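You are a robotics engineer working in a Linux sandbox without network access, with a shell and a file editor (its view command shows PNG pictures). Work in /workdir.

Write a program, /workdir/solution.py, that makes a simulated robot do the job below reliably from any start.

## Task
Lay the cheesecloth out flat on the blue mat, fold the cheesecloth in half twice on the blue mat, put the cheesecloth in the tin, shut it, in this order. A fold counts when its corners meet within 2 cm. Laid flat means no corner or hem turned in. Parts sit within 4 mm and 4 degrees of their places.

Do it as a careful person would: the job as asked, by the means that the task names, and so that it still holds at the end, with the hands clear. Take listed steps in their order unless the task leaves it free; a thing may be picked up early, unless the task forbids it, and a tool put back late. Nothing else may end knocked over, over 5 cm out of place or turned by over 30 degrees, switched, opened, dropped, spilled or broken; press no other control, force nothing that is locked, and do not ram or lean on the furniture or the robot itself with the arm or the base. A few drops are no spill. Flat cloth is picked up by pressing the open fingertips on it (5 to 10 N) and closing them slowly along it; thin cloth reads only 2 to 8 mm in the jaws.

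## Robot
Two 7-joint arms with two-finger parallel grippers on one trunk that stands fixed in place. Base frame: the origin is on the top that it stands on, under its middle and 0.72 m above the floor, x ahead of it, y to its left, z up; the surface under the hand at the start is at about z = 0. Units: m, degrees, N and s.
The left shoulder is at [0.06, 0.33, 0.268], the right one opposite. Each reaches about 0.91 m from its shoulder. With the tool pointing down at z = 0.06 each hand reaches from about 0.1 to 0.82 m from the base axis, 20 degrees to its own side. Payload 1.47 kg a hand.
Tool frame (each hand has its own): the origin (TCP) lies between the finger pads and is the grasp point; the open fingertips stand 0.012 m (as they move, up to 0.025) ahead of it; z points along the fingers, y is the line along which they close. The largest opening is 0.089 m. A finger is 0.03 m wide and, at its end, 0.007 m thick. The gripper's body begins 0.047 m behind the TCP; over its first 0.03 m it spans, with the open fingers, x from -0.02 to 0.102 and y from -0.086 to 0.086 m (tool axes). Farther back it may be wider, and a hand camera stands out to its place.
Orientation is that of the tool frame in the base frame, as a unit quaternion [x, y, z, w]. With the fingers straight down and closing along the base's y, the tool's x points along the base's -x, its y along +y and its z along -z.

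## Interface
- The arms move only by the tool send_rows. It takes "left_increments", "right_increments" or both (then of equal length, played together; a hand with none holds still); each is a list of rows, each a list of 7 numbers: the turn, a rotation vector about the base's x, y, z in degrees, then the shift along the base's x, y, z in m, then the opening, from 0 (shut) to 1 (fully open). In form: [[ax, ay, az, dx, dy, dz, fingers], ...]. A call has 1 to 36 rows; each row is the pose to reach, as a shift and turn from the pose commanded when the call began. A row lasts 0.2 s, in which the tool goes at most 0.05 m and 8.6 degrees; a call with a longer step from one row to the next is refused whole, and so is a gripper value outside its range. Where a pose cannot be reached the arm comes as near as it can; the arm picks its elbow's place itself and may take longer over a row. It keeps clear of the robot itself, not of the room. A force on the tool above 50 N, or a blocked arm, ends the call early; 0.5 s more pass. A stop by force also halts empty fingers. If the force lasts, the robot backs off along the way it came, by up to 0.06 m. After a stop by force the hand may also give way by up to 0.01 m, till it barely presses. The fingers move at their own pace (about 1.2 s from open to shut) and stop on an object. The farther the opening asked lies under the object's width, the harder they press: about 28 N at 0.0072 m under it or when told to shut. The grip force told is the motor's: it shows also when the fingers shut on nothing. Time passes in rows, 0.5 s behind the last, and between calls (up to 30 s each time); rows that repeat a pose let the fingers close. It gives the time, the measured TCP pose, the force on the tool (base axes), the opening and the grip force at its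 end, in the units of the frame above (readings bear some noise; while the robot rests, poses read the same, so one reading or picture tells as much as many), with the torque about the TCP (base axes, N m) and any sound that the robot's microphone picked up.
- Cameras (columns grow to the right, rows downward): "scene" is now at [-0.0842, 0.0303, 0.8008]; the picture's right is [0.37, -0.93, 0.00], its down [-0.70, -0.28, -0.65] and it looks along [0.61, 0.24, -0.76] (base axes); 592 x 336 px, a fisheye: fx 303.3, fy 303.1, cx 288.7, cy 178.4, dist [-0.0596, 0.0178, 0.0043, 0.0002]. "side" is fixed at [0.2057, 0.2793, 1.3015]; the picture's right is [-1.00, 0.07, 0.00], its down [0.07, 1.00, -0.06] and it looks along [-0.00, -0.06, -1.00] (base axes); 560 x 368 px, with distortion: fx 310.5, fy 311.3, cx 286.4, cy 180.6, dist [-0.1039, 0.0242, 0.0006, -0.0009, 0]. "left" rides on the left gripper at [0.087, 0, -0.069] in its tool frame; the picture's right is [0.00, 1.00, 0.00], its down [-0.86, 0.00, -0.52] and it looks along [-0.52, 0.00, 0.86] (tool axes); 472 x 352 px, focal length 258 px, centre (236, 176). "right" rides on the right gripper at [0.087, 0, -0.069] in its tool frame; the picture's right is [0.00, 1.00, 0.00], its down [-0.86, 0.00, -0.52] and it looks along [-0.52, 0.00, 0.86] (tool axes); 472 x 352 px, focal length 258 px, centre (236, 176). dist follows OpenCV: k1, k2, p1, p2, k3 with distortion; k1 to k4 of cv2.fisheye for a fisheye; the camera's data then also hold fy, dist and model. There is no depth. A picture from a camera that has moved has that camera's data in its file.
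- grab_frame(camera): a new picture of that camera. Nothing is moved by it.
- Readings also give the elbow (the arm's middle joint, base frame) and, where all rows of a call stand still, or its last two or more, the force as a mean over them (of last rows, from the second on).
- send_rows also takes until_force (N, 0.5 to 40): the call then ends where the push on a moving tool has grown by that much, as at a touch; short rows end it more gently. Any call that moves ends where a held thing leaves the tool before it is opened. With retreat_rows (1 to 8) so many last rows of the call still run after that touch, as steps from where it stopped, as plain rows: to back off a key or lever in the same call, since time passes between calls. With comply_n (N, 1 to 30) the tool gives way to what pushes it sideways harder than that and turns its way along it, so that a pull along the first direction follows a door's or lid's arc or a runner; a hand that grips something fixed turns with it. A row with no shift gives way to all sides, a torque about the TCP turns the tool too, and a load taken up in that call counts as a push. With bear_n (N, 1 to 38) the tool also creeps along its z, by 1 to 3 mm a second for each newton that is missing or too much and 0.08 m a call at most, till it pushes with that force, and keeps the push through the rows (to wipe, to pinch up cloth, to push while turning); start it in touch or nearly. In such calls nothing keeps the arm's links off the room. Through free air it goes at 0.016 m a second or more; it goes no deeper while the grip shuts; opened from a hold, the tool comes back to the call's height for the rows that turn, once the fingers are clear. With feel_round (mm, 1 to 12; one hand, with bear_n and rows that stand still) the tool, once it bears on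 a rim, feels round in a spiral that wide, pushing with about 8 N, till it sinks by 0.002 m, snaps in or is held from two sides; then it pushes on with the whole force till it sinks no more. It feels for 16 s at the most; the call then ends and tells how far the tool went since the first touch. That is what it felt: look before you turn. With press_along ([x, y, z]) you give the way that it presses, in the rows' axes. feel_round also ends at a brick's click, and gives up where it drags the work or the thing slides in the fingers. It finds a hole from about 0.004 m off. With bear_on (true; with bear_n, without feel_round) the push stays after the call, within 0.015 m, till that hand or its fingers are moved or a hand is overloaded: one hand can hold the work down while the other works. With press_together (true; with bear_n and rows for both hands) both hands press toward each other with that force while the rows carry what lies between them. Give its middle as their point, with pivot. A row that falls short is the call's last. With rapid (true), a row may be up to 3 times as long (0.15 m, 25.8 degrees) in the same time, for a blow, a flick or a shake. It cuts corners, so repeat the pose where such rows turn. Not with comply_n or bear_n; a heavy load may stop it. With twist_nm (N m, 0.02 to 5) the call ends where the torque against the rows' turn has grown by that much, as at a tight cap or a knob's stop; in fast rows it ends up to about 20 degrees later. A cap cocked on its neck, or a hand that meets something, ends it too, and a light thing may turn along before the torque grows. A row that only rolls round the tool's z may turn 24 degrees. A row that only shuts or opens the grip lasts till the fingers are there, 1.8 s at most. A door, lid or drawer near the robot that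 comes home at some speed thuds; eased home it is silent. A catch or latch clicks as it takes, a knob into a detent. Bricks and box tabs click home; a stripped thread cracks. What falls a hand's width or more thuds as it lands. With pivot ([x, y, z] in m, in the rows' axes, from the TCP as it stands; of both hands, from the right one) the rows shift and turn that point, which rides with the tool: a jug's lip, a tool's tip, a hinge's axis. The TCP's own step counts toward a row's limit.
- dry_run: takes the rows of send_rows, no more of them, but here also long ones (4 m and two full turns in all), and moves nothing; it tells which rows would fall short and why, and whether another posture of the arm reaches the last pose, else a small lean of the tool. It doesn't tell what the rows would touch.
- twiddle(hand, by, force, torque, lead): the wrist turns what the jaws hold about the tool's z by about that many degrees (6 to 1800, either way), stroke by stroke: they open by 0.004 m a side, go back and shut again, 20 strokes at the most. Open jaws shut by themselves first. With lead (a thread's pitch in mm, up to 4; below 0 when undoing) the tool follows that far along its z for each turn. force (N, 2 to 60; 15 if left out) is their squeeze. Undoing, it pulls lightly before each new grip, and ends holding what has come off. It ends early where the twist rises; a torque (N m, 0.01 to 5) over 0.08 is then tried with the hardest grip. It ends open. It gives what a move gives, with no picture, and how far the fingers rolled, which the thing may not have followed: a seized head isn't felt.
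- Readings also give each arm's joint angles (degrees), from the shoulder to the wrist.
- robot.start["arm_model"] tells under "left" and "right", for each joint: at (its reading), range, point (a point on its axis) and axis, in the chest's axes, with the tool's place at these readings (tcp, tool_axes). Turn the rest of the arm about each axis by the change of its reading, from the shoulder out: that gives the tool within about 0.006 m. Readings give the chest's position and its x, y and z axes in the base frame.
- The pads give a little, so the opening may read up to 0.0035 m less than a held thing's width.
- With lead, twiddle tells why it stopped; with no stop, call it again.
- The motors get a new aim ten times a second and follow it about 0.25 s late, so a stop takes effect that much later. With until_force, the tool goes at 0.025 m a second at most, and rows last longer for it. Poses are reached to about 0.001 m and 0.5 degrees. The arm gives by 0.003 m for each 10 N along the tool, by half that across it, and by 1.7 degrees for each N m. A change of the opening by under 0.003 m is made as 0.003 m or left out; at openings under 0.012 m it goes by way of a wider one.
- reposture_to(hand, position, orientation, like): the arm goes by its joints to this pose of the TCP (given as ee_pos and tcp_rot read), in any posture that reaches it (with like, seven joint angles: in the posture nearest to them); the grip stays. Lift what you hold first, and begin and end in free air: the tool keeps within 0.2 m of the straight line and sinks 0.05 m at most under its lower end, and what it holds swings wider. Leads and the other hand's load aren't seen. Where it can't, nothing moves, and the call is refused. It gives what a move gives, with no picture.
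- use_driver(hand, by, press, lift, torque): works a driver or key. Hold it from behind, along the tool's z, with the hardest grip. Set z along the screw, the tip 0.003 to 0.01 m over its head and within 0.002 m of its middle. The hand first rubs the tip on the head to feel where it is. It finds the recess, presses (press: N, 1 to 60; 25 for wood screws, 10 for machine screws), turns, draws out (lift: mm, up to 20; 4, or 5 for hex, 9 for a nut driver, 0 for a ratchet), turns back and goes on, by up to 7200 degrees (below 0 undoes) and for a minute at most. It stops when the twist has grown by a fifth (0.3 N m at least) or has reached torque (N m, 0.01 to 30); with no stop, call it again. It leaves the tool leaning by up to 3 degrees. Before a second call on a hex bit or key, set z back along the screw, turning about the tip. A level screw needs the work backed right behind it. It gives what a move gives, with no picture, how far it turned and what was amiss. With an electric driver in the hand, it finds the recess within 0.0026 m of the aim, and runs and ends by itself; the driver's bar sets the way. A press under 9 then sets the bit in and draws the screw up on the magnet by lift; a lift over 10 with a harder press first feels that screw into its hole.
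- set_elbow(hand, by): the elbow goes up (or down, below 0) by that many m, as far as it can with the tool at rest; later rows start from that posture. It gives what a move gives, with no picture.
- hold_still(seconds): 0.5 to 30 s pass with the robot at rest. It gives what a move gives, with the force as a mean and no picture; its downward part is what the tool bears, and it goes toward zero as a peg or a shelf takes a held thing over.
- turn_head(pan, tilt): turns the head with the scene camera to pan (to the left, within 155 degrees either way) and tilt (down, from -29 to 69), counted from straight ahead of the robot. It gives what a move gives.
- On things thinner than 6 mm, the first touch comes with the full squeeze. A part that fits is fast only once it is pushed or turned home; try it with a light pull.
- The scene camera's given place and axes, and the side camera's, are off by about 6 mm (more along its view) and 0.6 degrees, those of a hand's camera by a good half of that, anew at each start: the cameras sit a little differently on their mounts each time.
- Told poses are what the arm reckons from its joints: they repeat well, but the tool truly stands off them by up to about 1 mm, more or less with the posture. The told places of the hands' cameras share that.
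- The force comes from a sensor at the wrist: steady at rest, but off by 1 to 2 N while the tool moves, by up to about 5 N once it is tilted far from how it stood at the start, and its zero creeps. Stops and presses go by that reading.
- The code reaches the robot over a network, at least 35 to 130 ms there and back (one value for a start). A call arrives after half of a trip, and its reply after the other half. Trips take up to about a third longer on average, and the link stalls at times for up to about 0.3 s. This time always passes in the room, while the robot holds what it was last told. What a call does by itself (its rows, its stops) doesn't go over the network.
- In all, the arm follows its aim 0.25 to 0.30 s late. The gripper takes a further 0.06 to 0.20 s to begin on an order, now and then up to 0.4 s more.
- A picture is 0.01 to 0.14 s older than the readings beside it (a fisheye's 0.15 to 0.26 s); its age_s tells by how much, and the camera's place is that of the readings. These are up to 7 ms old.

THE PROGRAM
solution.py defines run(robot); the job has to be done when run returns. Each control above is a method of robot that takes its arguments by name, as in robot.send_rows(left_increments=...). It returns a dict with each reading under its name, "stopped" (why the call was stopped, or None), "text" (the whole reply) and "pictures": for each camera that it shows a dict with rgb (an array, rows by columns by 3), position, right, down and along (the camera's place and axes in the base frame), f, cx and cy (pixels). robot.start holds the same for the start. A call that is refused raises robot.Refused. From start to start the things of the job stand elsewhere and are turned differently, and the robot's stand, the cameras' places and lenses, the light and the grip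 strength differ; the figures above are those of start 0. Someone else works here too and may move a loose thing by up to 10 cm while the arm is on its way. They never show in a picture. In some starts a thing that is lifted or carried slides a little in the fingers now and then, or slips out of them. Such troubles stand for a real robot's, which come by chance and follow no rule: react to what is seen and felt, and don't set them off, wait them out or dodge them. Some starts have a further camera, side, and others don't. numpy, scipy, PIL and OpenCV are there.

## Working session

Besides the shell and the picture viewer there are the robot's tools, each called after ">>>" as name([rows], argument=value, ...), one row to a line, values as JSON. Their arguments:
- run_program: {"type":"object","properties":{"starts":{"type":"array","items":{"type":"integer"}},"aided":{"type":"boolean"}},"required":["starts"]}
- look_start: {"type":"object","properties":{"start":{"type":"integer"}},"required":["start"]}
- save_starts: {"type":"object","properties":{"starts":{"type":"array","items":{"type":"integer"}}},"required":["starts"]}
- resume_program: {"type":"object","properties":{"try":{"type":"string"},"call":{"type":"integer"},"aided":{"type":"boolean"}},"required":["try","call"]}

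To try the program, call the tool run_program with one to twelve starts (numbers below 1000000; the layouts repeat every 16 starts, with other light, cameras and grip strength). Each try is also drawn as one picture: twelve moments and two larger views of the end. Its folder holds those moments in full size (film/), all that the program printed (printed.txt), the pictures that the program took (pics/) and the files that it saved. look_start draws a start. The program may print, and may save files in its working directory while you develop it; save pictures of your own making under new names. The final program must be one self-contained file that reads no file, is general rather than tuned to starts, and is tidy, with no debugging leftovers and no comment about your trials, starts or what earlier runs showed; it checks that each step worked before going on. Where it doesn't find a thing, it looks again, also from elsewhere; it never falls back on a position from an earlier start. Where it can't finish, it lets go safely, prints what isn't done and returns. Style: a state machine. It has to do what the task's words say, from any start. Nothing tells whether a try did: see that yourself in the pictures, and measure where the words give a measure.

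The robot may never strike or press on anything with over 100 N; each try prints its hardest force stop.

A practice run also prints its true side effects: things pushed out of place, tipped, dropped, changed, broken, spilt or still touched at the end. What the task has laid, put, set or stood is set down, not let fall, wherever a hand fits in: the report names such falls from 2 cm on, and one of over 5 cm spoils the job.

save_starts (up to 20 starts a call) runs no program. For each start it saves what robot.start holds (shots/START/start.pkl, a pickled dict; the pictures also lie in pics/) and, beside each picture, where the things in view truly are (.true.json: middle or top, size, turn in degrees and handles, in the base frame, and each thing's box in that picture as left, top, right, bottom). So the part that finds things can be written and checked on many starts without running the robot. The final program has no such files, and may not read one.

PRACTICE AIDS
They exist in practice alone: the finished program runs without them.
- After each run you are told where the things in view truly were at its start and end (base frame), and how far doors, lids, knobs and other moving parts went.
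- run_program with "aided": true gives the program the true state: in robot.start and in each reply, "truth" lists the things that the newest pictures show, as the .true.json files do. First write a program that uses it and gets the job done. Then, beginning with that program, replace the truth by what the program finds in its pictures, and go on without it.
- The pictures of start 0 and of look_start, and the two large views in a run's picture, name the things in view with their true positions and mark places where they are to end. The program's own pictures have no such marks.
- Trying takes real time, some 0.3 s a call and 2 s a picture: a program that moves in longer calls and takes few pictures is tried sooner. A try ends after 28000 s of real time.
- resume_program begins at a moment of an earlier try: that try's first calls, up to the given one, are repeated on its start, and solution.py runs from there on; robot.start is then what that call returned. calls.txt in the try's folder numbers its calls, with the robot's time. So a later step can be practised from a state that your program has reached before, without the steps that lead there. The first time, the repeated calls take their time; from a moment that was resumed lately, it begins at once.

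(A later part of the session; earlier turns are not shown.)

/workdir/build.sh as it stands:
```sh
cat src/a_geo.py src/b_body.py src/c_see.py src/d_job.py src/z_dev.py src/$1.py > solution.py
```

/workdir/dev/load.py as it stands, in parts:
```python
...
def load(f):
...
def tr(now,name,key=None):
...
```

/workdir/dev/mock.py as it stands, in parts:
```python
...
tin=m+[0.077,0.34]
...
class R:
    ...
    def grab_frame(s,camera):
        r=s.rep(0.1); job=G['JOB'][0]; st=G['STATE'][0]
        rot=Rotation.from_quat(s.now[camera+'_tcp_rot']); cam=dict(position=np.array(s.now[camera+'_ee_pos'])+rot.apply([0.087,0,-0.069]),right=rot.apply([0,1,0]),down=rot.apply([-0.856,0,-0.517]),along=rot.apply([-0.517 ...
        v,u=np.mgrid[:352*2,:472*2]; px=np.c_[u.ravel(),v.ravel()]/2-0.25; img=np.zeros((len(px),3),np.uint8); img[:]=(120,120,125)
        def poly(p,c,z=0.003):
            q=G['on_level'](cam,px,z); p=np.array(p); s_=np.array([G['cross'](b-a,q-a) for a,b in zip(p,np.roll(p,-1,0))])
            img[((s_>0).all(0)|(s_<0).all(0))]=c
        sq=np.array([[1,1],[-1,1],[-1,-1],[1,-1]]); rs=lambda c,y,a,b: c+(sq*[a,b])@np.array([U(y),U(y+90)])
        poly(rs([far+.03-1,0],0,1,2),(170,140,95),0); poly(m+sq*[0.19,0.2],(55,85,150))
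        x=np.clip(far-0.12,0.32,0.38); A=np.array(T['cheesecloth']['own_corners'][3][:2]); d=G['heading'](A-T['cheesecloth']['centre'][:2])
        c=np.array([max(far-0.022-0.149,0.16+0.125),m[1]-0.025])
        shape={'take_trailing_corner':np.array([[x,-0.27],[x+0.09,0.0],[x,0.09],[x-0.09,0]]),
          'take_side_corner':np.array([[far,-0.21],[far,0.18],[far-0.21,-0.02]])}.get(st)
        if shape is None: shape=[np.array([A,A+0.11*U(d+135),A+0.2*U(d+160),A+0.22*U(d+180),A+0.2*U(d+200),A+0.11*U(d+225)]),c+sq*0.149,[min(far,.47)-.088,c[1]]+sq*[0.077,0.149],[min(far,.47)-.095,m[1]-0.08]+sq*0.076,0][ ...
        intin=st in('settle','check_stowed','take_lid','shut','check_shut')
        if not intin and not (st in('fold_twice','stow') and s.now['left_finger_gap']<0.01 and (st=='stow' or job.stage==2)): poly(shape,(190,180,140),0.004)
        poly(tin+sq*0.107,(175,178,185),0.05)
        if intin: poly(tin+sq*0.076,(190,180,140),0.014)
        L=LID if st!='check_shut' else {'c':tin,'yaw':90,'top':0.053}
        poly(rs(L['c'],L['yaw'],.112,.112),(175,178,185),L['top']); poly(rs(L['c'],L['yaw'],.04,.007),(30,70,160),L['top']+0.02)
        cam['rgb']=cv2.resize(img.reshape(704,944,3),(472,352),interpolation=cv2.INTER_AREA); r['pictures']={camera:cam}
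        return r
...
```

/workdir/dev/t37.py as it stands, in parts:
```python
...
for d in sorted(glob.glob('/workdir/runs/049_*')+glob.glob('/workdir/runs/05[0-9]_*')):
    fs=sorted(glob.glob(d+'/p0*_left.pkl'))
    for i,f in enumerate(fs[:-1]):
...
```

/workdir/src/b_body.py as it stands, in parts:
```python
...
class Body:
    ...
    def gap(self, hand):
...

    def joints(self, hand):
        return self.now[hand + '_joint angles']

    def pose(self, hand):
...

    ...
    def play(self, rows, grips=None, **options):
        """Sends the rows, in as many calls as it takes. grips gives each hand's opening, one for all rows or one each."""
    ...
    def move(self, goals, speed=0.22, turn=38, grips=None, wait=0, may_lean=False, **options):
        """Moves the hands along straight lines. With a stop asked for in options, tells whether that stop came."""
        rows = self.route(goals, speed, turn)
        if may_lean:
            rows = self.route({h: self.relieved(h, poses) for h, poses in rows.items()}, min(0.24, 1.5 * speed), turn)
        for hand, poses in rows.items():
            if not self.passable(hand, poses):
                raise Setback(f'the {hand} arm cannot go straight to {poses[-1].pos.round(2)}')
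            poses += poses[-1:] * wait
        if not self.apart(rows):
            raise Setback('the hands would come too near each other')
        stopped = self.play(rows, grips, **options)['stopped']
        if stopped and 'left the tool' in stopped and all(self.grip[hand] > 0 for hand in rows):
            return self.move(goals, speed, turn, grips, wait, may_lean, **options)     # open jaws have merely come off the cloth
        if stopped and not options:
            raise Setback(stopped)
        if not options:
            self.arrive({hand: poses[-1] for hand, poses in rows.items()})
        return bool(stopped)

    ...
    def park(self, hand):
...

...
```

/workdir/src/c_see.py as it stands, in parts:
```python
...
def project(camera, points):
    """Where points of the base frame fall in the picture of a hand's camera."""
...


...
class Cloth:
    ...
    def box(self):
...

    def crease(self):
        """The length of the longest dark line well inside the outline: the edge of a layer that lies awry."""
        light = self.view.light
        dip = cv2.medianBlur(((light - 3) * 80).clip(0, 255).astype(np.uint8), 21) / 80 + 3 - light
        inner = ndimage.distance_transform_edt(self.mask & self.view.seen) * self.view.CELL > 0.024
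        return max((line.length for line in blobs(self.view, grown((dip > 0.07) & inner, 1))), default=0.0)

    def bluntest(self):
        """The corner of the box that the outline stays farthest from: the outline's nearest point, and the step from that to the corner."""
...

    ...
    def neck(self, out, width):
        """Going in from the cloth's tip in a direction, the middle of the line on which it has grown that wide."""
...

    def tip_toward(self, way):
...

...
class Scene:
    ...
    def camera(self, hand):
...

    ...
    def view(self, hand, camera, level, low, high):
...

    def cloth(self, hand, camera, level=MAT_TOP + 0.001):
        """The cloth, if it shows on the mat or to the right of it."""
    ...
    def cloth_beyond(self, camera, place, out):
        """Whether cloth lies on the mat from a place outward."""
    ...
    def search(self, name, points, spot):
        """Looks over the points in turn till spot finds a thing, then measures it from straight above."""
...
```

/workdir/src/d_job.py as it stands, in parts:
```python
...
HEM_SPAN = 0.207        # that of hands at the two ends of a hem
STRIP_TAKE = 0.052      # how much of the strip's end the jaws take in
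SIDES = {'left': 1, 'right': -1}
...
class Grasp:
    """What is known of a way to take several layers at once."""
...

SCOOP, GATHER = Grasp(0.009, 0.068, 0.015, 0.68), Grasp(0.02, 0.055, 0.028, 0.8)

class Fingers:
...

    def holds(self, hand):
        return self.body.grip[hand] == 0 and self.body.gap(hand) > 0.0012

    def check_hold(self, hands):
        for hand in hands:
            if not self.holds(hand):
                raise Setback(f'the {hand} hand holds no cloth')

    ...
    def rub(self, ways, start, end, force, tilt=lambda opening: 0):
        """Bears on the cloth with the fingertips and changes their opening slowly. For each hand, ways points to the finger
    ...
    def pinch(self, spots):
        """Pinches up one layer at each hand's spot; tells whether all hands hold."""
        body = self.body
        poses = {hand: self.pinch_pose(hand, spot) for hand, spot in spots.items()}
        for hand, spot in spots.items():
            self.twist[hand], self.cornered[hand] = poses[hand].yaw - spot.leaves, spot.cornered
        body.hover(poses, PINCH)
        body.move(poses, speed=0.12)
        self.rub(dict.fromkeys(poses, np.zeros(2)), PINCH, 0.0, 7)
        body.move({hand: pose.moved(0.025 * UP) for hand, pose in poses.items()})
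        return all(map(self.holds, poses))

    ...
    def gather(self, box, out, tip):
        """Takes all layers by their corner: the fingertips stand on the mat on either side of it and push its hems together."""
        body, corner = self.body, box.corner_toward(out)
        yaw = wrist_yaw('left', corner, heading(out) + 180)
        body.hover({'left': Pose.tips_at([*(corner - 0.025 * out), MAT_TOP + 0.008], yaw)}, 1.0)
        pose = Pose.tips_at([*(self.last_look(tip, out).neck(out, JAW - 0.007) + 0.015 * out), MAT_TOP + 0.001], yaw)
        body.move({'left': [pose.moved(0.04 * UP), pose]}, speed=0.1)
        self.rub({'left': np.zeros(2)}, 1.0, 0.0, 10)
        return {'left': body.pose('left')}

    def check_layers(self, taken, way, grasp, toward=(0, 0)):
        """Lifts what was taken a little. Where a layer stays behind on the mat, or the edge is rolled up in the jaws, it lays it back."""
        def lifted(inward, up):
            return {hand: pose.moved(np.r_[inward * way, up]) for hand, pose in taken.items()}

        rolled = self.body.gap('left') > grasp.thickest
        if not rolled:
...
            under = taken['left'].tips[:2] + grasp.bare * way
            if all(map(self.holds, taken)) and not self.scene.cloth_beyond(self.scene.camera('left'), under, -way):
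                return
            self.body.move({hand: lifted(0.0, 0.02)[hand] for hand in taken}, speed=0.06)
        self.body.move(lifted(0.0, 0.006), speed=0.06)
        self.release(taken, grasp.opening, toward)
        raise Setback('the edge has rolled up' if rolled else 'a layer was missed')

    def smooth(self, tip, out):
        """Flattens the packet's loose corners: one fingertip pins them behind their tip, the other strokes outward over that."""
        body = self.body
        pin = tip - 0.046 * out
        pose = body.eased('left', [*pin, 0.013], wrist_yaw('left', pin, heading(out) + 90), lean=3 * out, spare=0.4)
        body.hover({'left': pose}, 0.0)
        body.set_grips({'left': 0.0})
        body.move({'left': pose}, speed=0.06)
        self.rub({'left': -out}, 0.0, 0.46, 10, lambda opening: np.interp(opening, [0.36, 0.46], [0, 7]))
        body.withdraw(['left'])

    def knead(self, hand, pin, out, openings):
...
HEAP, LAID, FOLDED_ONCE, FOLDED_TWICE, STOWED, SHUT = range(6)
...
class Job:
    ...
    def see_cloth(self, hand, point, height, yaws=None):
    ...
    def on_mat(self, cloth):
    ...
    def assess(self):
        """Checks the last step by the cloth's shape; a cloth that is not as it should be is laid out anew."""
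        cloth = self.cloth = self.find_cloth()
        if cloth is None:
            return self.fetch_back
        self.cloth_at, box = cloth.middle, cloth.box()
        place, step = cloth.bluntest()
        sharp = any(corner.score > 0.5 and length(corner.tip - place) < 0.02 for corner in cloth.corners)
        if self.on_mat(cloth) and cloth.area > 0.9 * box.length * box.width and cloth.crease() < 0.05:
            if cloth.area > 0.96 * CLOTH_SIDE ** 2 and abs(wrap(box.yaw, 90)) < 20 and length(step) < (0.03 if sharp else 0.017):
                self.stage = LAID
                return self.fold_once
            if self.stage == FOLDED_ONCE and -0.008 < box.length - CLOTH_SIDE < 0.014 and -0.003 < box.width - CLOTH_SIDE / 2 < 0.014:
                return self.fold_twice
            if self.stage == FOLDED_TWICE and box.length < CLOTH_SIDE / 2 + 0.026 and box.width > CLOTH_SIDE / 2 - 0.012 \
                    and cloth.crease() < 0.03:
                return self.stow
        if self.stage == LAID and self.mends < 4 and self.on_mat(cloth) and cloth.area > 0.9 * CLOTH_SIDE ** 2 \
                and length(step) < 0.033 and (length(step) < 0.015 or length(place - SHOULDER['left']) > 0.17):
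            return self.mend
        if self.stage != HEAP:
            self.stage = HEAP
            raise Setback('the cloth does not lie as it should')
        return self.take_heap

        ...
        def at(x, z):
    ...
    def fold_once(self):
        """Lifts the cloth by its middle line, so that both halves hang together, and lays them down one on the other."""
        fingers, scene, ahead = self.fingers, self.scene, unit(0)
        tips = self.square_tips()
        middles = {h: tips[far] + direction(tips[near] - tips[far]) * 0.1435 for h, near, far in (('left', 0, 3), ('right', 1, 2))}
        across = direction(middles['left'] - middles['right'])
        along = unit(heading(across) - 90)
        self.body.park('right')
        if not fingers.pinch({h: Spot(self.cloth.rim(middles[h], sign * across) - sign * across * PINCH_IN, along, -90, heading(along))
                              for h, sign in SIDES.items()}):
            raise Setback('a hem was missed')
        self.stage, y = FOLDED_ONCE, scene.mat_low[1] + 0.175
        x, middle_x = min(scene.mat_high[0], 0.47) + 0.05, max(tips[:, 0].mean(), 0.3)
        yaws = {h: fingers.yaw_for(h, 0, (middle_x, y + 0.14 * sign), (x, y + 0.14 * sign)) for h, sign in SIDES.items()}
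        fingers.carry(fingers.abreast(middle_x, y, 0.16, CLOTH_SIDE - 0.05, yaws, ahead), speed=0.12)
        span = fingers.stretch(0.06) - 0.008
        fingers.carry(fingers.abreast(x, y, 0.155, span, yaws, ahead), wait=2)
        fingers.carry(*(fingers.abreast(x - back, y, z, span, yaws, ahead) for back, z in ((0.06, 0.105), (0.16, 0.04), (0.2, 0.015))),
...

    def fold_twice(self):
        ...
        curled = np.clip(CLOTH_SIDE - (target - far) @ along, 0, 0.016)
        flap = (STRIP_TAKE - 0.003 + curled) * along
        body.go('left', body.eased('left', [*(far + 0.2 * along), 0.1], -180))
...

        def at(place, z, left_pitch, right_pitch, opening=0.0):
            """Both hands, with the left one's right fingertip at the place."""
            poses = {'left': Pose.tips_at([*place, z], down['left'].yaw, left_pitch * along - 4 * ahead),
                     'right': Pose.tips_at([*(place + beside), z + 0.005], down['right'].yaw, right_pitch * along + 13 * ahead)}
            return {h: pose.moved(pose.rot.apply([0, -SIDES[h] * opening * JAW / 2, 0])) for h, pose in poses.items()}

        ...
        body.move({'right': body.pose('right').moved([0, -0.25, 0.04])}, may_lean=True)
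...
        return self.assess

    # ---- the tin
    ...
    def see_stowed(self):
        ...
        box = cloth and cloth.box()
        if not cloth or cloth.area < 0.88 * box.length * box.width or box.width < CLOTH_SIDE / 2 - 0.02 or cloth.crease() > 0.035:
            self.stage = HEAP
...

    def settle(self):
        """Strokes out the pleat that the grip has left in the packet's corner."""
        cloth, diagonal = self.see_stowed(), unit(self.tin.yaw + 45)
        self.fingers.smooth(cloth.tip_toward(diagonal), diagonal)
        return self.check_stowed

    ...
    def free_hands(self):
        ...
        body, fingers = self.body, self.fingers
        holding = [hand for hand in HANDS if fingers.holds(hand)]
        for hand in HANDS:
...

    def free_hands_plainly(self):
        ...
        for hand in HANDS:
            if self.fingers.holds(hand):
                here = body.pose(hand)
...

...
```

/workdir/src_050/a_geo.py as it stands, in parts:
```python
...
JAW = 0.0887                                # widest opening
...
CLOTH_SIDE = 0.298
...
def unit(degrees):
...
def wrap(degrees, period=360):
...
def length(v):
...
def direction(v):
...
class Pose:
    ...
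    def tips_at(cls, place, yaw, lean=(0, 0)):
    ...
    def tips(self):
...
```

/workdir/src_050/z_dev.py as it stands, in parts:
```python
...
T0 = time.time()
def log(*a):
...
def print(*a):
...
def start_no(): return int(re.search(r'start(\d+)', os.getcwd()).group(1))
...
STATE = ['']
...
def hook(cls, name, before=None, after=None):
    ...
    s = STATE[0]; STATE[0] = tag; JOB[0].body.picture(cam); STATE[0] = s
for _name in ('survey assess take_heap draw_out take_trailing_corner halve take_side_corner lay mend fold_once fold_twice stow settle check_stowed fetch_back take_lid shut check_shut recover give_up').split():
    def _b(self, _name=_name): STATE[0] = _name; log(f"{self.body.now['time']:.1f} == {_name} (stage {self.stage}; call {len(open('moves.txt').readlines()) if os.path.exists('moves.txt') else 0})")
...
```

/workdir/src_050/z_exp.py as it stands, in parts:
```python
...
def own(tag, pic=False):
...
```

```bash
cd /workdir/dev; cat > t38.py <<'E'
from load import *
import sys
for d in sorted(sum((glob.glob(f'/workdir/runs/{r}_*') for r in sys.argv[1:]),[])):
    M=[l for l in open(d+'/moves.txt') if 'scoop' in l]
    fs=sorted(glob.glob(d+'/p0*_fold_twice_left.pkl')); P=[pickle.load(open(f,'rb'))[1] for f in fs]; P=[p for p in P if p['left_finger_gap']>0.05]
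    rows=[i for i,l in enumerate(M) if 'grab_frame' in l]
    def part(l,h):
        m=re.search(r'\| '+h+r' \[([^]]*)\] (-?\d+) \[([^]]*)\] g([\d.]+) J\[[^]]*\] F\[([^]]*)\]',l); return np.array(m[1].split(),float),float(m[2]),np.array(m[3].split(),float),float(m[4]),np.array(m[5].split(','),float)
    for i,now in zip(rows,P):
        c=np.array(tr(now,'cheesecloth')['own_corners']); c=c[np.argsort(c[:,1])[:2]]; c=c[np.argsort(c[:,2]-0.0001*c[:,0])]
        a=part(M[i+1],'l'); j=max(k for k in range(i+2,len(M)) if all('rub' in x for x in M[i+2:k+1])); b=part(M[j],'l'); r=part(M[j],'r')
        pin=a[0][1]+a[3]/2000
        print(d[14:],'pin-tips',((pin-c[:,1])*1e3).round(),'tipx-hand',((c[:,0]-a[0][0])*1e3).round(),'z',(c[:,2]*1e3).round(),'yaw',a[1],'end: pin moved',round((b[0][1]+b[3]/2000-pin)*1e3,1),round((b[0][0]-a[0][0])*1e3,1),'z',b[0][2],'F',b[4],'gap',b[3],r[3],'rubs',j-i-1)
E
python3 t38.py 049 050 051 | cut -c1-200
```

```text
050_start240 pin-tips [51. 53.] tipx-hand [15.  7.] z [4. 4.] yaw -180.0 end: pin moved -1.6 2.6 z 0.0045 F [-0.4 -2.9 11.6] gap 3.7 4.3 rubs 1
050_start241 pin-tips [43. 51.] tipx-hand [16.  9.] z [4. 4.] yaw -178.0 end: pin moved -1.5 3.0 z 0.0044 F [-0.6 -2.6 10.6] gap 3.6 4.4 rubs 1
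050_start242 pin-tips [49. 51.] tipx-hand [12. 16.] z [4. 5.] yaw -180.0 end: pin moved -0.2 2.6 z 0.0046 F [-0.8 -5.5 12.1] gap 9.9 5.3 rubs 1
050_start242 pin-tips [52. 47.] tipx-hand [13. 11.] z [4. 4.] yaw -181.0 end: pin moved -1.3 4.0 z 0.0045 F [ 0.1 -2.3 11.7] gap 3.9 6.0 rubs 1
050_start243 pin-tips [51. 50.] tipx-hand [13. 16.] z [4. 9.] yaw -180.0 end: pin moved -2.7 2.6 z 0.0045 F [-1.5 -3.6 12.4] gap 4.0 6.7 rubs 1
050_start243 pin-tips [45. 52.] tipx-hand [11. 18.] z [4. 5.] yaw -180.0 end: pin moved -0.5 3.2 z 0.0048 F [-1.3 -6.3 12.5] gap 10.7 4.0 rubs 1
050_start244 pin-tips [50. 49.] tipx-hand [11. 15.] z [4. 9.] yaw -180.0 end: pin moved -1.3 3.5 z 0.0042 F [-1.4 -3.2 12. ] gap 4.4 3.1 rubs 1
050_start246 pin-tips [51. 52.] tipx-hand [18. 11.] z [4. 4.] yaw -180.0 end: pin moved -3.2 2.5 z 0.0043 F [-1.4 -3.3 12.5] gap 3.6 4.0 rubs 1
050_start247 pin-tips [50. 49.] tipx-hand [10. 16.] z [4. 6.] yaw -181.0 end: pin moved -2.0 2.2 z 0.004 F [-1.4 -3.3 12.5] gap 4.1 4.1 rubs 1
050_start249 pin-tips [51. 51.] tipx-hand [11. 18.] z [4. 5.] yaw -181.0 end: pin moved -1.7 3.3 z 0.0047 F [-1.7 -5.1 12.1] gap 6.5 4.3 rubs 1
050_start253 pin-tips [51. 52.] tipx-hand [ 9. 16.] z [4. 9.] yaw -180.0 end: pin moved -3.5 2.2 z 0.0049 F [-2.3 -3.5 14.5] gap 4.9 4.2 rubs 1
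050_start254 pin-tips [51. 52.] tipx-hand [12.  7.] z [4. 4.] yaw -181.0 end: pin moved -2.8 2.9 z 0.0043 F [-1.  -3.2 13. ] gap 4.4 4.4 rubs 1
051_start256 pin-tips [51. 52.] tipx-hand [ 9. 15.] z [4. 6.] yaw -180.0 end: pin moved -2.6 2.8 z 0.0044 F [ 0.4 -2.9 10.9] gap 4.3 3.5 rubs 1
051_start257 pin-tips [50. 53.] tipx-hand [ 9. 14.] z [ 4. 10.] yaw -179.0 end: pin moved -2.0 2.9 z 0.0044 F [ 0.  -2.9 11. ] gap 3.7 4.1 rubs 1
051_start258 pin-tips [54. 53.] tipx-hand [17. 10.] z [4. 4.] yaw -180.0 end: pin moved -1.7 2.7 z 0.0041 F [-1.1 -4.2 12.6] gap 6.1 4.0 rubs 1
051_start259 pin-tips [51. 52.] tipx-hand [14. 16.] z [ 4. 14.] yaw -180.0 end: pin moved -2.2 2.5 z 0.0041 F [-0.8 -3.2 12.6] gap 4.1 4.3 rubs 1
051_start260 pin-tips [53. 54.] tipx-hand [ 9. 15.] z [4. 6.] yaw -180.0 end: pin moved -1.7 2.8 z 0.004 F [-0.1 -2.6 12.3] gap 4.0 3.6 rubs 1
051_start261 pin-tips [53. 51.] tipx-hand [10. 15.] z [4. 5.] yaw -180.0 end: pin moved -2.2 2.7 z 0.0039 F [-0.4 -1.9 11.8] gap 3.6 4.0 rubs 1
051_start262 pin-tips [49. 51.] tipx-hand [11. 17.] z [4. 6.] yaw -180.0 end: pin moved -2.0 3.2 z 0.0045 F [-0.7 -7.1 13.1] gap 10.5 3.2 rubs 1
051_start262 pin-tips [53. 49.] tipx-hand [14. -1.] z [4. 4.] yaw -182.0 end: pin moved -2.4 3.8 z 0.0045 F [-0.9 -6.6 13.1] gap 10.1 6.1 rubs 1
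051_start263 pin-tips [49. 51.] tipx-hand [11. 16.] z [4. 8.] yaw -180.0 end: pin moved -2.8 2.1 z 0.0044 F [-1.5 -2.7 12.6] gap 3.6 3.2 rubs 1
051_start264 pin-tips [51. 51.] tipx-hand [ 9. 15.] z [4. 5.] yaw -180.0 end: pin moved -0.4 2.1 z 0.0047 F [-0.9 -4.6 11.5] gap 8.5 3.7 rubs 1
051_start266 pin-tips [49. 51.] tipx-hand [10. 12.] z [ 4. 12.] yaw -180.0 end: pin moved -3.3 2.6 z 0.0045 F [-2.2 -3.4 13. ] gap 3.5 3.8 rubs 1
051_start268 pin-tips [52. 51.] tipx-hand [ 7. 13.] z [4. 5.] yaw -179.0 end: pin moved -1.4 2.3 z 0.0042 F [ 0.1 -2.7 11.2] gap 3.5 9.0 rubs 1
051_start269 pin-tips [48. 51.] tipx-hand [11. 16.] z [4. 5.] yaw -180.0 end: pin moved -1.6 2.6 z 0.0049 F [-1.3 -6.  13.6] gap 10.0 4.8 rubs 1
```

```bash
cd /workdir/dev; cat > t39.py <<'E'
from load import *
import sys
from PIL import Image
ims=[]
for d in sorted(sum((glob.glob(f'/workdir/runs/{r}_*') for r in sys.argv[1:]),[])):
    fs=sorted(glob.glob(d+'/p0*_left.pkl'))
    for i,f in enumerate(fs[1:],1):
        if 'assess' in f and ('fold_twice' in fs[i-1] or 'flatten' in fs[i-1]):
            s,h,cam,now=load(f); c=s.cloth('left',cam); b=c.box()
            if b.length>0.2: continue
            o=np.array(tr(now,'cheesecloth')['own_corners']); D=o[:,None]-o
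            px=project(cam,[[*b.middle,0.005]])[0].round().astype(int); im=cam['rgb'][max(0,px[1]-105):px[1]+95,max(0,px[0]-100):px[0]+100].copy()
            im=cv2.resize(im,(260,260),interpolation=cv2.INTER_CUBIC)
            cv2.putText(im,f'{d[-3:]} cr{c.crease()*1e3:.0f} {np.linalg.norm(D[...,:2],axis=2).max()*1e3:.0f}/{np.linalg.norm(D,axis=2).max()*1e3:.0f} {b.length*1e3:.0f}x{b.width*1e3:.0f}',(2,14),0,0.5,(255,0,0),1); ims.append(im)
n=6; ims+=[np.zeros_like(ims[0])]*(-len(ims)%n)
Image.fromarray(np.vstack([np.hstack(ims[i:i+n]) for i in range(0,len(ims),n)])).save('../pics/m.png')
E
python3 t39.py 050 051
```

```text
(no output)
```

View /workdir/pics/m.png

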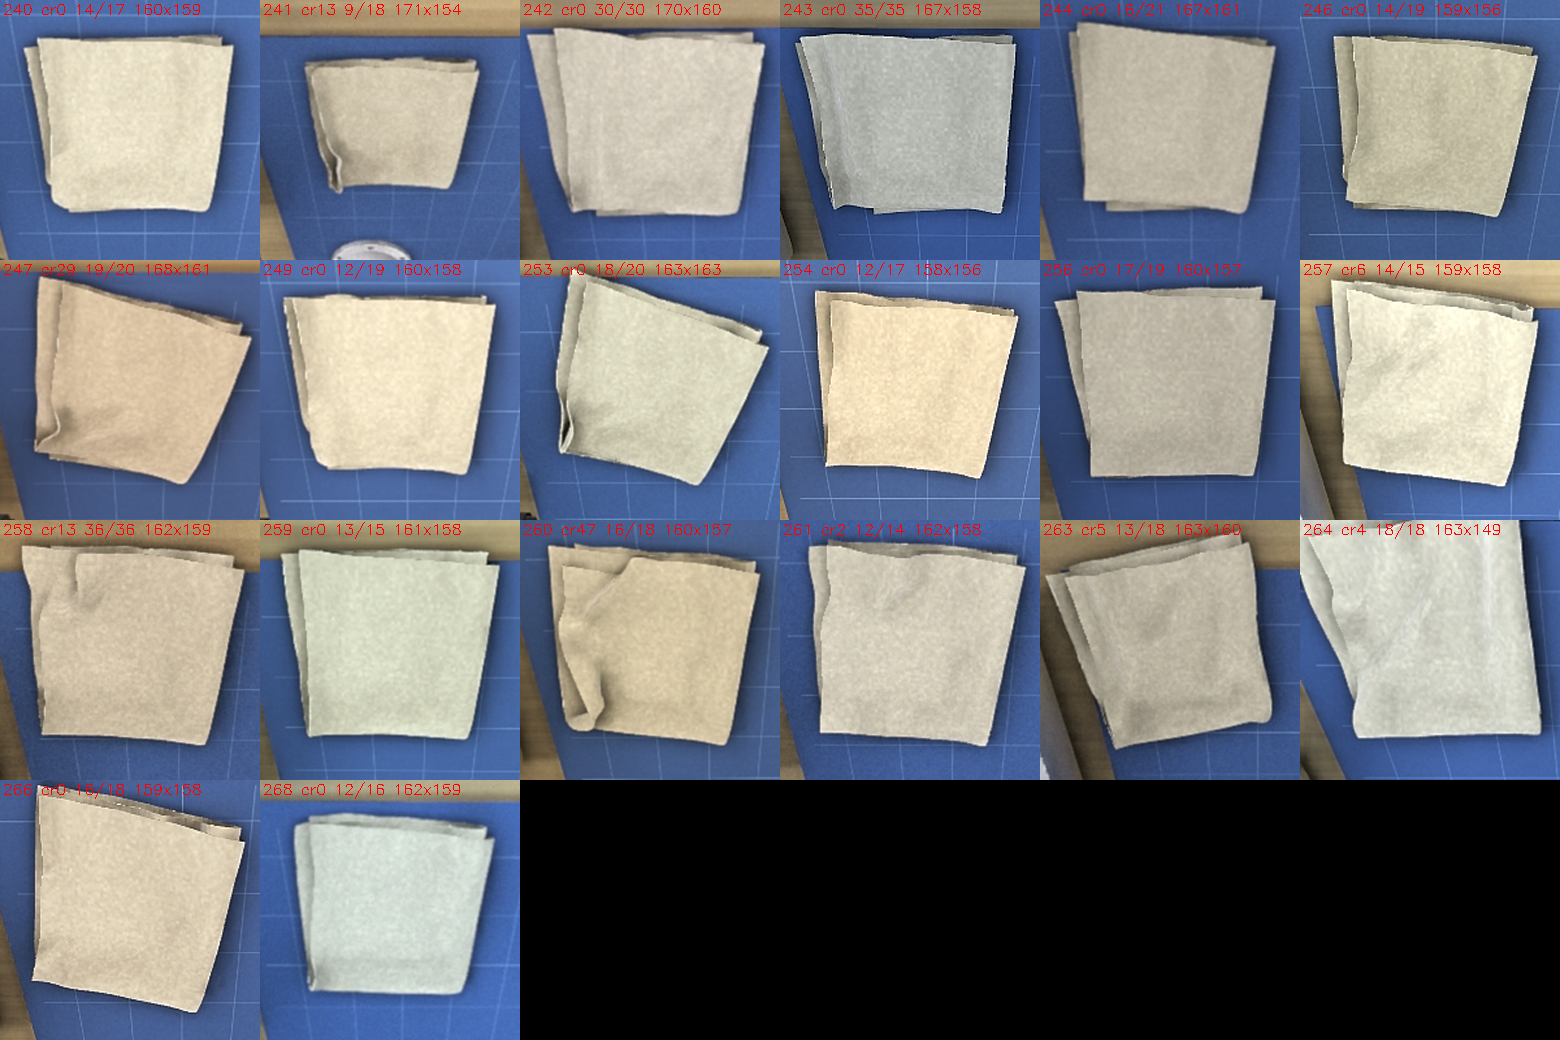

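```bash
cd /workdir; cat > dev/ed.py <<'E'
def sub(f, a, b):
    s=open(f).read(); assert s.count(a)==1,(a,s.count(a)); open(f,'w').write(s.replace(a,b))
A,B,C,D='/workdir/src/a_geo.py','/workdir/src/b_body.py','/workdir/src/c_see.py','/workdir/src/d_job.py'
E
cp -r src src_051; python3 - <<'E'
import sys; sys.path.insert(0,'dev')
from ed import *
sub(D,"* 0.1435 for h","* 0.1485 for h")
sub(D,"x, middle_x = min(scene.mat_high[0], 0.47) + 0.05,","x, middle_x = min(scene.mat_high[0] + 0.045, 0.5),")
sub(D,"STRIP_TAKE = 0.052 ","STRIP_TAKE = 0.055 ")
sub(D,"flap = (STRIP_TAKE - 0.003 + curled) * along","flap = (STRIP_TAKE + 0.001 + curled) * along")
sub(D,"Grasp(0.009, 0.068, 0.015, 0.68)","Grasp(0.009, 0.068, 0.015, 0.72)")
sub(D,"neck(out, JAW - 0.007) + 0.015 * out","neck(out, JAW - 0.007) + 0.019 * out")
sub(D,'''        rolled = self.body.gap('left') > grasp.thickest
        if not rolled:
            self.body.move({hand: [lifted(0.005, 0.02)[hand], lifted(0.04, grasp.rise)[hand]] for hand in taken}, speed=0.1)
            under = taken['left'].tips[:2] + grasp.bare * way
            if all(map(self.holds, taken)) and not self.scene.cloth_beyond(self.scene.camera('left'), under, -way):
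                return
            self.body.move({hand: lifted(0.0, 0.02)[hand] for hand in taken}, speed=0.06)
        self.body.move(lifted(0.0, 0.006), speed=0.06)
''','''        body, under = self.body, taken['left'].tips[:2] + grasp.bare * way
        rolled = body.gap('left') > 2 * grasp.thickest
        if not rolled:
            body.move({hand: [lifted(0.005, 0.02)[hand], lifted(0.04, grasp.rise)[hand]] for hand in taken}, speed=0.1)
            rolled = body.gap('left') > grasp.thickest
            if not rolled and all(map(body.holds, taken)) and not self.scene.cloth_beyond(self.scene.camera('left'), under, -way):
                return
            body.move(lifted(0.0, 0.02), speed=0.06)
        body.move(lifted(0.0, 0.006), speed=0.06)
''')
sub(D,"Grasp(0.009, 0.068, 0.015, 0.72), Grasp(0.02, 0.055","Grasp(0.011, 0.068, 0.015, 0.72), Grasp(0.011, 0.055")
sub(D,'''    def holds(self, hand):
        return self.body.grip[hand] == 0 and self.body.gap(hand) > 0.0012

''','')
s=open(D).read().replace('self.fingers.holds(','body.holds(').replace('fingers.holds(','body.holds(').replace('self.holds(hand)','self.body.holds(hand)').replace('map(self.holds,','map(body.holds,'); open(D,'w').write(s)
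sub(B,'''    def joints(self, hand):''','''    def holds(self, hand):
        return self.grip[hand] == 0 and self.gap(hand) > 0.0012

    def joints(self, hand):''')
sub(B,'''        stopped = self.play(rows, grips, **options)['stopped']
        if stopped and 'left the tool' in stopped and all(self.grip[hand] > 0 for hand in rows):
            return self.move(goals, speed, turn, grips, wait, may_lean, **options)     # open jaws have merely come off the cloth
''','''        holding = list(filter(self.holds, rows))
        stopped = self.play(rows, grips, **options)['stopped']
        if stopped and 'left the tool' in stopped and not holding:      # empty jaws have merely come off the cloth
            return self.move(goals, speed, turn, grips, wait, may_lean, **options)
''')
sub(D,'''        self.rub({'left': -out}, 0.0, 0.46, 10, lambda opening: np.interp(opening, [0.36, 0.46], [0, 7]))
''','''        self.rub({'left': -out}, 0.0, 0.46, 10, lambda opening: np.interp(opening, [0.36, 0.46], [0, 7]))
        body.play({'left': [body.pose('left')] * 20}, bear_n=10)
''')
sub(D,"def at(place, z, left_pitch, right_pitch, opening=0.0):","def at(place, z, left_pitch, right_pitch, opening=0.0):")
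sub(D,"Pose.tips_at([*(place + beside), z + 0.005],","Pose.tips_at([*(place + beside), z + 0.005 + 0.011 * opening],")
sub(D,'''        fingers.smooth(target + 0.016 * ahead, direction(along + ahead))
        return self.assess
''','''        return self.flatten

    def flatten(self):
        """Strokes out the pleat that the grip has left at the loose corners."""
        cloth = self.see_cloth('left', self.cloth_at, 0.28, [-180])
        out = unit(wrap(cloth.box().yaw, 90) + 45)
        if cloth.box().length < 0.2:
            self.fingers.smooth(cloth.tip_toward(out), out)
        return self.assess
''')
sub(D,"                    and cloth.crease() < 0.03:","                    and cloth.crease(box.middle[0]) < 0.035:")
sub(D,"        if self.on_mat(cloth) and cloth.area > 0.9 * box.length * box.width and cloth.crease() < 0.05:","        if self.on_mat(cloth) and cloth.area > 0.9 * box.length * box.width and cloth.crease() < (0.08 if self.stage == FOLDED_TWICE else 0.05):")
sub(C,'''    def crease(self):
        """The length of the longest dark line well inside the outline: the edge of a layer that lies awry."""''','''    def crease(self, from_x=0.0):
        """The length of the longest dark line well inside the outline: the edge of a layer that lies awry."""''')
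sub(C,"        inner = ndimage.distance_transform_edt(self.mask & self.view.seen) * self.view.CELL > 0.024\n","        inner = (ndimage.distance_transform_edt(self.mask & self.view.seen) * self.view.CELL > 0.024) & (self.view.x > from_x)\n")
sub(D,"cloth.area < 0.88 * box.length * box.width or box.width < CLOTH_SIDE / 2 - 0.02 or cloth.crease() > 0.035:","cloth.area < 0.8 * box.length * box.width or box.width < CLOTH_SIDE / 2 - 0.025 or cloth.crease() > 0.05:")
sub(D,'''        cloth, diagonal = self.see_stowed(), unit(self.tin.yaw + 45)
        self.fingers.smooth(cloth.tip_toward(diagonal), diagonal)
''','''        for _ in range(2):
            cloth, diagonal = self.see_stowed(), unit(self.tin.yaw + 45)
            self.fingers.smooth(cloth.tip_toward(diagonal), diagonal)
''')
E
sed -i 's/fold_twice stow settle/fold_twice flatten stow settle/' src/z_dev.py
sed -i "s/st in('fold_twice','stow') and s.now/st in('fold_twice','stow') and s.now/" dev/mock.py
cat > src/x23.py <<'E'
exec(open('/workdir/src/z_exp.py').read())
N = start_no()
def setup(job):
    rec = job.recover
    def recover():
        return None if time.time() - T0 > (500 if job.stage < FOLDED_ONCE else 1100) else rec()
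    job.recover = recover
    job.take_lid = lambda: None
hook(Job, 'fold_twice', before=lambda s: own('strip'))
hook(Fingers, 'smooth', before=lambda s, *a: own('presmooth'), after=lambda s, r, *a: own('smoothed'))
hook(Fingers, 'scoop', after=lambda s, r, *a: own('scoop'))
hook(Fingers, 'check_layers', after=lambda s, r, *a: own('lifted'))
hook(Fingers, 'release', before=lambda s, *a: STATE[0] in ('stow',) and own('held'))
hook(Job, 'check_stowed', before=lambda s: own('stowed'))
hook(Cloth, 'crease', after=lambda s, r, *a: log(f'     crease {r:.3f} blunt {length(s.bluntest()[1]):.3f}'))
E
sh build.sh x23; for n in 1 6; do python3 dev/mock.py $n 2>&1 | tail -3; done; grep -n "holds" src/d_job.py | cut -c1-150; grep -h crease runs/051_*/log.txt | awk '{print $2}' | sort | uniq -c | tail -8
```

```text
['check_stowed'] 10
['check_stowed'] 10
49:        self.twist = {}         # for a hand that holds cloth: its yaw less the heading in which the cloth leaves it ...
50:        self.cornered = {}      # ... and whether it surely holds a corner
54:            if not self.body.holds(hand):
55:                raise Setback(f'the {hand} hand holds no cloth')
98:        return all(map(body.holds, poses))
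149:            if not rolled and all(map(body.holds, taken)) and not self.scene.cloth_beyond(self.scene.camera('left'), under, -way):
695:        holding = [hand for hand in HANDS if body.holds(hand)]
723:            if body.holds(hand):
      2 0.001
      2 0.002
      2 0.005
      3 0.006
      1 0.012
      2 0.013
      1 0.014
      2 0.047
```

```bash
cd /workdir; python3 - <<'E'
import sys; sys.path.insert(0,'dev')
from ed import *
sub(D,"""        cloth = self.see_cloth('left', self.cloth_at, 0.28, [-180])
""","""        self.body.park('right')
        cloth = self.see_cloth('left', self.cloth_at, 0.28, [-180])
""")
E
sh build.sh x23; python3 dev/mock.py 1 2>&1 | tail -1
```

```text
['check_stowed'] 11
```

>>> run_program(starts=[270,271,272,273,274,275,276,278,279,281,283,284], aided=true)

```text
start 270: the program ran to its end; ended at 280 s after 140 calls; force stops 0; side effects: none; picture: runs/052_start270/film.png
truly, at the start (base frame, m): cheesecloth middle [0.354, -0.195, 0.018], its own corners [[0.251, -0.19, 0.001], [0.313, -0.118, 0.001], [0.398, -0.07, 0.008], [0.459, -0.304, 0.002]], 37% lying open; blue mat top [0.325, 0.15, 0.003], turned 90.0 degrees; tin top [0.402, 0.49, 0.004], turned 90.0 degrees; tin lid middle [0.092, 0.561, 0.02], turned -90.0 degrees
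truly, at the end (base frame, m): cheesecloth middle [0.429, 0.505, 0.008], its own corners [[0.485, 0.586, 0.005], [0.486, 0.587, 0.007], [0.487, 0.587, 0.011], [0.488, 0.57, 0.022]], 26% lying open; blue mat top [0.325, 0.15, 0.003], turned 90.0 degrees; tin top [0.405, 0.494, 0.004], turned 90.0 degrees; tin lid middle [0.092, 0.561, 0.02], turned -90.0 degrees; tin middle [0.405, 0.494, 0.025], turned 90.0 degrees
['check_stowed'] 843

start 271: the program ran to its end; ended at 383 s after 181 calls; force stops 0; side effects: none; picture: runs/052_start271/film.png
truly, at the start (base frame, m): cheesecloth middle [0.226, -0.141, 0.019], its own corners [[0.14, -0.136, 0.003], [0.178, -0.038, 0.001], [0.241, -0.032, 0.001], [0.311, -0.211, 0.001]], 27% lying open; blue mat top [0.275, 0.25, 0.003], turned 90.0 degrees; tin top [0.352, 0.59, 0.004], turned 90.0 degrees; tin lid middle [0.039, 0.626, 0.02], turned -162.0 degrees; tin middle [0.352, 0.59, 0.025], turned 90.0 degrees
truly, at the end (base frame, m): cheesecloth middle [0.362, 0.587, 0.012], its own corners [[0.412, 0.663, 0.005], [0.418, 0.669, 0.007], [0.423, 0.671, 0.009], [0.423, 0.652, 0.012]], 25% lying open; blue mat top [0.275, 0.25, 0.003], turned 90.0 degrees; tin top [0.352, 0.59, 0.004], turned 90.0 degrees; tin lid middle [0.039, 0.626, 0.02], turned -162.0 degrees; tin middle [0.352, 0.59, 0.025], turned 90.0 degrees
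['check_stowed'] 1247

start 272: the program ran to its end; ended at 291 s after 138 calls; force stops 0; side effects: none; picture: runs/052_start272/film.png
truly, at the start (base frame, m): cheesecloth middle [0.357, -0.159, 0.017], its own corners [[0.275, -0.187, 0.003], [0.284, -0.099, 0.001], [0.316, -0.063, 0.001], [0.497, -0.163, 0.002]], 32% lying open; blue mat top [0.325, 0.2, 0.003], turned 90.0 degrees; tin top [0.402, 0.54, 0.004], turned 90.0 degrees; tin lid middle [0.073, 0.624, 0.02], turned 43.0 degrees
truly, at the end (base frame, m): cheesecloth middle [0.42, 0.546, 0.008], its own corners [[0.49, 0.612, 0.006], [0.483, 0.623, 0.005], [0.479, 0.625, 0.017], [0.478, 0.623, 0.019]], 27% lying open; blue mat top [0.325, 0.2, 0.003], turned 90.0 degrees; tin top [0.402, 0.54, 0.004], turned 90.0 degrees; tin lid middle [0.073, 0.624, 0.02], turned 43.0 degrees; tin middle [0.402, 0.54, 0.025], turned 90.0 degrees
['check_stowed'] 914

start 273: the program ran to its end; ended at 296 s after 143 calls; force stops 0; side effects: none; picture: runs/052_start273/film.png
truly, at the start (base frame, m): cheesecloth middle [0.208, -0.137, 0.018], its own corners [[0.127, -0.19, 0.001], [0.116, -0.099, 0.001], [0.158, -0.024, 0.002], [0.363, -0.167, 0.001]], 37% lying open; blue mat top [0.225, 0.25, 0.003], turned 90.0 degrees; tin top [0.302, 0.59, 0.004], turned 90.0 degrees; tin lid middle [0.007, 0.719, 0.02], turned -37.0 degrees; tin middle [0.302, 0.59, 0.025], turned 90.0 degrees
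truly, at the end (base frame, m): cheesecloth middle [0.303, 0.597, 0.011], its own corners [[0.377, 0.657, 0.005], [0.377, 0.658, 0.007], [0.381, 0.66, 0.008], [0.381, 0.653, 0.009]], 25% lying open; blue mat top [0.225, 0.25, 0.003], turned 90.0 degrees; tin top [0.302, 0.59, 0.004], turned 90.0 degrees; tin lid middle [0.007, 0.719, 0.02], turned -37.0 degrees; tin middle [0.302, 0.59, 0.025], turned 90.0 degrees
['check_stowed'] 917

start 274: the program ran to its end; ended at 284 s after 141 calls; force stops 0; side effects: none; picture: runs/052_start274/film.png
truly, at the start (base frame, m): cheesecloth middle [0.231, -0.187, 0.016], its own corners [[0.134, -0.193, 0.004], [0.153, -0.105, 0.001], [0.207, -0.071, 0.001], [0.358, -0.258, 0.002]], 36% lying open; blue mat top [0.275, 0.25, 0.003], turned 90.0 degrees; tin top [0.352, 0.59, 0.004], turned 90.0 degrees; tin lid middle [0.025, 0.634, 0.02], turned 78.0 degrees; tin middle [0.352, 0.59, 0.025], turned 90.0 degrees
truly, at the end (base frame, m): cheesecloth middle [0.366, 0.598, 0.008], its own corners [[0.433, 0.664, 0.005], [0.427, 0.676, 0.006], [0.425, 0.681, 0.015], [0.426, 0.669, 0.02]], 27% lying open; blue mat top [0.275, 0.25, 0.003], turned 90.0 degrees; tin top [0.352, 0.59, 0.004], turned 90.0 degrees; tin lid middle [0.025, 0.634, 0.02], turned 78.0 degrees; tin middle [0.352, 0.59, 0.025], turned 90.0 degrees
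['check_stowed'] 848

start 275: the program ran to its end; ended at 177 s after 76 calls; force stops 0; side effects: none; picture: runs/052_start275/film.png
truly, at the start (base frame, m): cheesecloth middle [0.307, -0.122, 0.019], its own corners [[0.234, -0.184, 0.001], [0.236, -0.085, 0.001], [0.239, -0.028, 0.008], [0.46, -0.141, 0.002]], 37% lying open; blue mat top [0.275, 0.25, 0.003], turned 90.0 degrees; tin top [0.352, 0.59, 0.004], turned 90.0 degrees; tin lid middle [0.002, 0.628, 0.02], turned 73.0 degrees; tin middle [0.352, 0.59, 0.025], turned 90.0 degrees
truly, at the end (base frame, m): cheesecloth middle [0.352, 0.238, 0.006], its own corners [[0.385, 0.399, 0.006], [0.43, 0.383, 0.004], [0.433, 0.086, 0.004], [0.425, 0.102, 0.004]], 53% lying open; blue mat top [0.275, 0.25, 0.003], turned 90.0 degrees; tin top [0.352, 0.59, 0.004], turned 90.0 degrees; tin lid middle [0.002, 0.628, 0.02], turned 73.0 degrees
assess: the cloth does not lie as it should
['assess'] 529

start 276: the program ran to its end; ended at 322 s after 153 calls; force stops 0; side effects: none; picture: runs/052_start276/film.png
truly, at the start (base frame, m): cheesecloth middle [0.307, -0.13, 0.018], its own corners [[0.217, -0.14, 0.001], [0.213, -0.053, 0.001], [0.297, -0.019, 0.001], [0.443, -0.204, 0.001]], 36% lying open; blue mat top [0.325, 0.25, 0.003], turned 90.0 degrees; tin top [0.402, 0.59, 0.004], turned 90.0 degrees; tin lid middle [-0.012, 0.582, 0.02], turned 94.0 degrees; tin middle [0.402, 0.59, 0.025], turned 90.0 degrees
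truly, at the end (base frame, m): cheesecloth middle [0.406, 0.615, 0.011], its own corners [[0.488, 0.653, 0.005], [0.49, 0.662, 0.005], [0.483, 0.678, 0.009], [0.49, 0.665, 0.011]], 25% lying open; blue mat top [0.325, 0.25, 0.003], turned 90.0 degrees; tin top [0.402, 0.59, 0.004], turned 90.0 degrees; tin lid middle [-0.012, 0.582, 0.02], turned 94.0 degrees; tin middle [0.402, 0.59, 0.025], turned 90.0 degrees
['check_stowed'] 1018

start 278: the program ran to its end; ended at 295 s after 141 calls; force stops 0; side effects: none; picture: runs/052_start278/film.png
truly, at the start (base frame, m): cheesecloth middle [0.391, -0.155, 0.019], its own corners [[0.297, -0.158, 0.002], [0.332, -0.068, 0.001], [0.385, -0.034, 0.001], [0.516, -0.242, 0.001]], 36% lying open; blue mat top [0.325, 0.2, 0.003], turned 90.0 degrees; tin top [0.402, 0.54, 0.004], turned 90.0 degrees; tin lid middle [0.097, 0.535, 0.02], turned 104.0 degrees
truly, at the end (base frame, m): cheesecloth middle [0.41, 0.554, 0.008], its own corners [[0.475, 0.627, 0.005], [0.475, 0.633, 0.006], [0.476, 0.629, 0.021], [0.479, 0.616, 0.016]], 26% lying open; blue mat top [0.325, 0.2, 0.003], turned 90.0 degrees; tin top [0.402, 0.54, 0.004], turned 90.0 degrees; tin lid middle [0.097, 0.535, 0.02], turned 104.0 degrees; tin middle [0.402, 0.54, 0.025], turned 90.0 degrees
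['check_stowed'] 852

start 279: the program ran to its end; ended at 288 s after 143 calls; force stops 0; side effects: none; picture: runs/052_start279/film.png
truly, at the start (base frame, m): cheesecloth middle [0.321, -0.179, 0.015], its own corners [[0.231, -0.191, 0.003], [0.227, -0.106, 0.001], [0.303, -0.061, 0.001], [0.462, -0.234, 0.001]], 35% lying open; blue mat top [0.275, 0.25, 0.003], turned 90.0 degrees; tin top [0.352, 0.59, 0.004], turned 90.0 degrees; tin lid middle [0.025, 0.585, 0.02], turned 125.0 degrees; tin middle [0.352, 0.59, 0.025], turned 90.0 degrees
truly, at the end (base frame, m): cheesecloth middle [0.385, 0.62, 0.014], its own corners [[0.442, 0.698, 0.005], [0.443, 0.7, 0.007], [0.436, 0.702, 0.016], [0.46, 0.667, 0.028]], 23% lying open; blue mat top [0.275, 0.25, 0.003], turned 90.0 degrees; tin top [0.357, 0.598, 0.004], turned 90.0 degrees; tin lid middle [0.025, 0.585, 0.02], turned 125.0 degrees; tin middle [0.357, 0.598, 0.025], turned 90.0 degrees
['check_stowed'] 872

start 281: the program ran to its end; ended at 433 s after 202 calls; force stops 0; side effects: none; picture: runs/052_start281/film.png
truly, at the start (base frame, m): cheesecloth middle [0.343, -0.253, 0.016], its own corners [[0.255, -0.277, 0.005], [0.249, -0.187, 0.001], [0.302, -0.149, 0.001], [0.474, -0.271, 0.004]], 32% lying open; blue mat top [0.325, 0.2, 0.003], turned 90.0 degrees; tin top [0.402, 0.54, 0.004], turned 90.0 degrees; tin lid middle [0.083, 0.559, 0.02], turned -63.0 degrees
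truly, at the end (base frame, m): cheesecloth middle [0.427, 0.564, 0.01], its own corners [[0.463, 0.634, 0.005], [0.487, 0.642, 0.005], [0.487, 0.643, 0.016], [0.505, 0.619, 0.008]], 27% lying open; blue mat top [0.325, 0.2, 0.003], turned 90.0 degrees; tin top [0.402, 0.54, 0.004], turned 90.0 degrees; tin lid middle [0.083, 0.559, 0.02], turned -63.0 degrees; tin middle [0.402, 0.54, 0.025], turned 90.0 degrees
['check_stowed'] 1384

start 283: the program ran to its end; ended at 187 s after 83 calls; force stops 0; side effects: none; picture: runs/052_start283/film.png
truly, at the start (base frame, m): cheesecloth middle [0.279, -0.228, 0.017], its own corners [[0.194, -0.245, 0.01], [0.187, -0.164, 0.001], [0.253, -0.112, 0.001], [0.379, -0.243, 0.001]], 28% lying open; blue mat top [0.325, 0.2, 0.003], turned 90.0 degrees; tin top [0.402, 0.54, 0.004], turned 90.0 degrees; tin lid middle [0.105, 0.593, 0.02], turned 138.0 degrees
truly, at the end (base frame, m): cheesecloth middle [0.323, 0.167, 0.007], its own corners [[0.493, 0.294, 0.004], [0.196, 0.304, 0.007], [0.208, 0.099, 0.009], [0.41, 0.011, 0.004]], 81% lying open; blue mat top [0.325, 0.2, 0.003], turned 90.0 degrees; tin top [0.402, 0.54, 0.004], turned 90.0 degrees; tin lid middle [0.105, 0.593, 0.02], turned 138.0 degrees; tin middle [0.402, 0.54, 0.025], turned 90.0 degrees
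assess: the cloth does not lie as it should
['assess'] 655

start 284: the program ran to its end; ended at 295 s after 144 calls; force stops 0; side effects: none; picture: runs/052_start284/film.png
truly, at the start (base frame, m): cheesecloth middle [0.169, -0.117, 0.016], its own corners [[0.076, -0.124, 0.002], [0.077, -0.037, 0.001], [0.181, 0.001, 0.001], [0.295, -0.201, 0.002]], 35% lying open; blue mat top [0.225, 0.25, 0.003], turned 90.0 degrees; tin lid middle [0.034, 0.649, 0.02], turned 82.0 degrees; tin middle [0.302, 0.59, 0.025], turned 90.0 degrees
truly, at the end (base frame, m): cheesecloth middle [0.318, 0.598, 0.009], its own corners [[0.38, 0.655, 0.005], [0.382, 0.676, 0.007], [0.385, 0.68, 0.013], [0.387, 0.658, 0.017]], 26% lying open; blue mat top [0.225, 0.25, 0.003], turned 90.0 degrees; tin top [0.302, 0.591, 0.004], turned 90.0 degrees; tin lid middle [0.034, 0.649, 0.02], turned 82.0 degrees; tin middle [0.302, 0.591, 0.025], turned 90.0 degrees
['check_stowed'] 870
```

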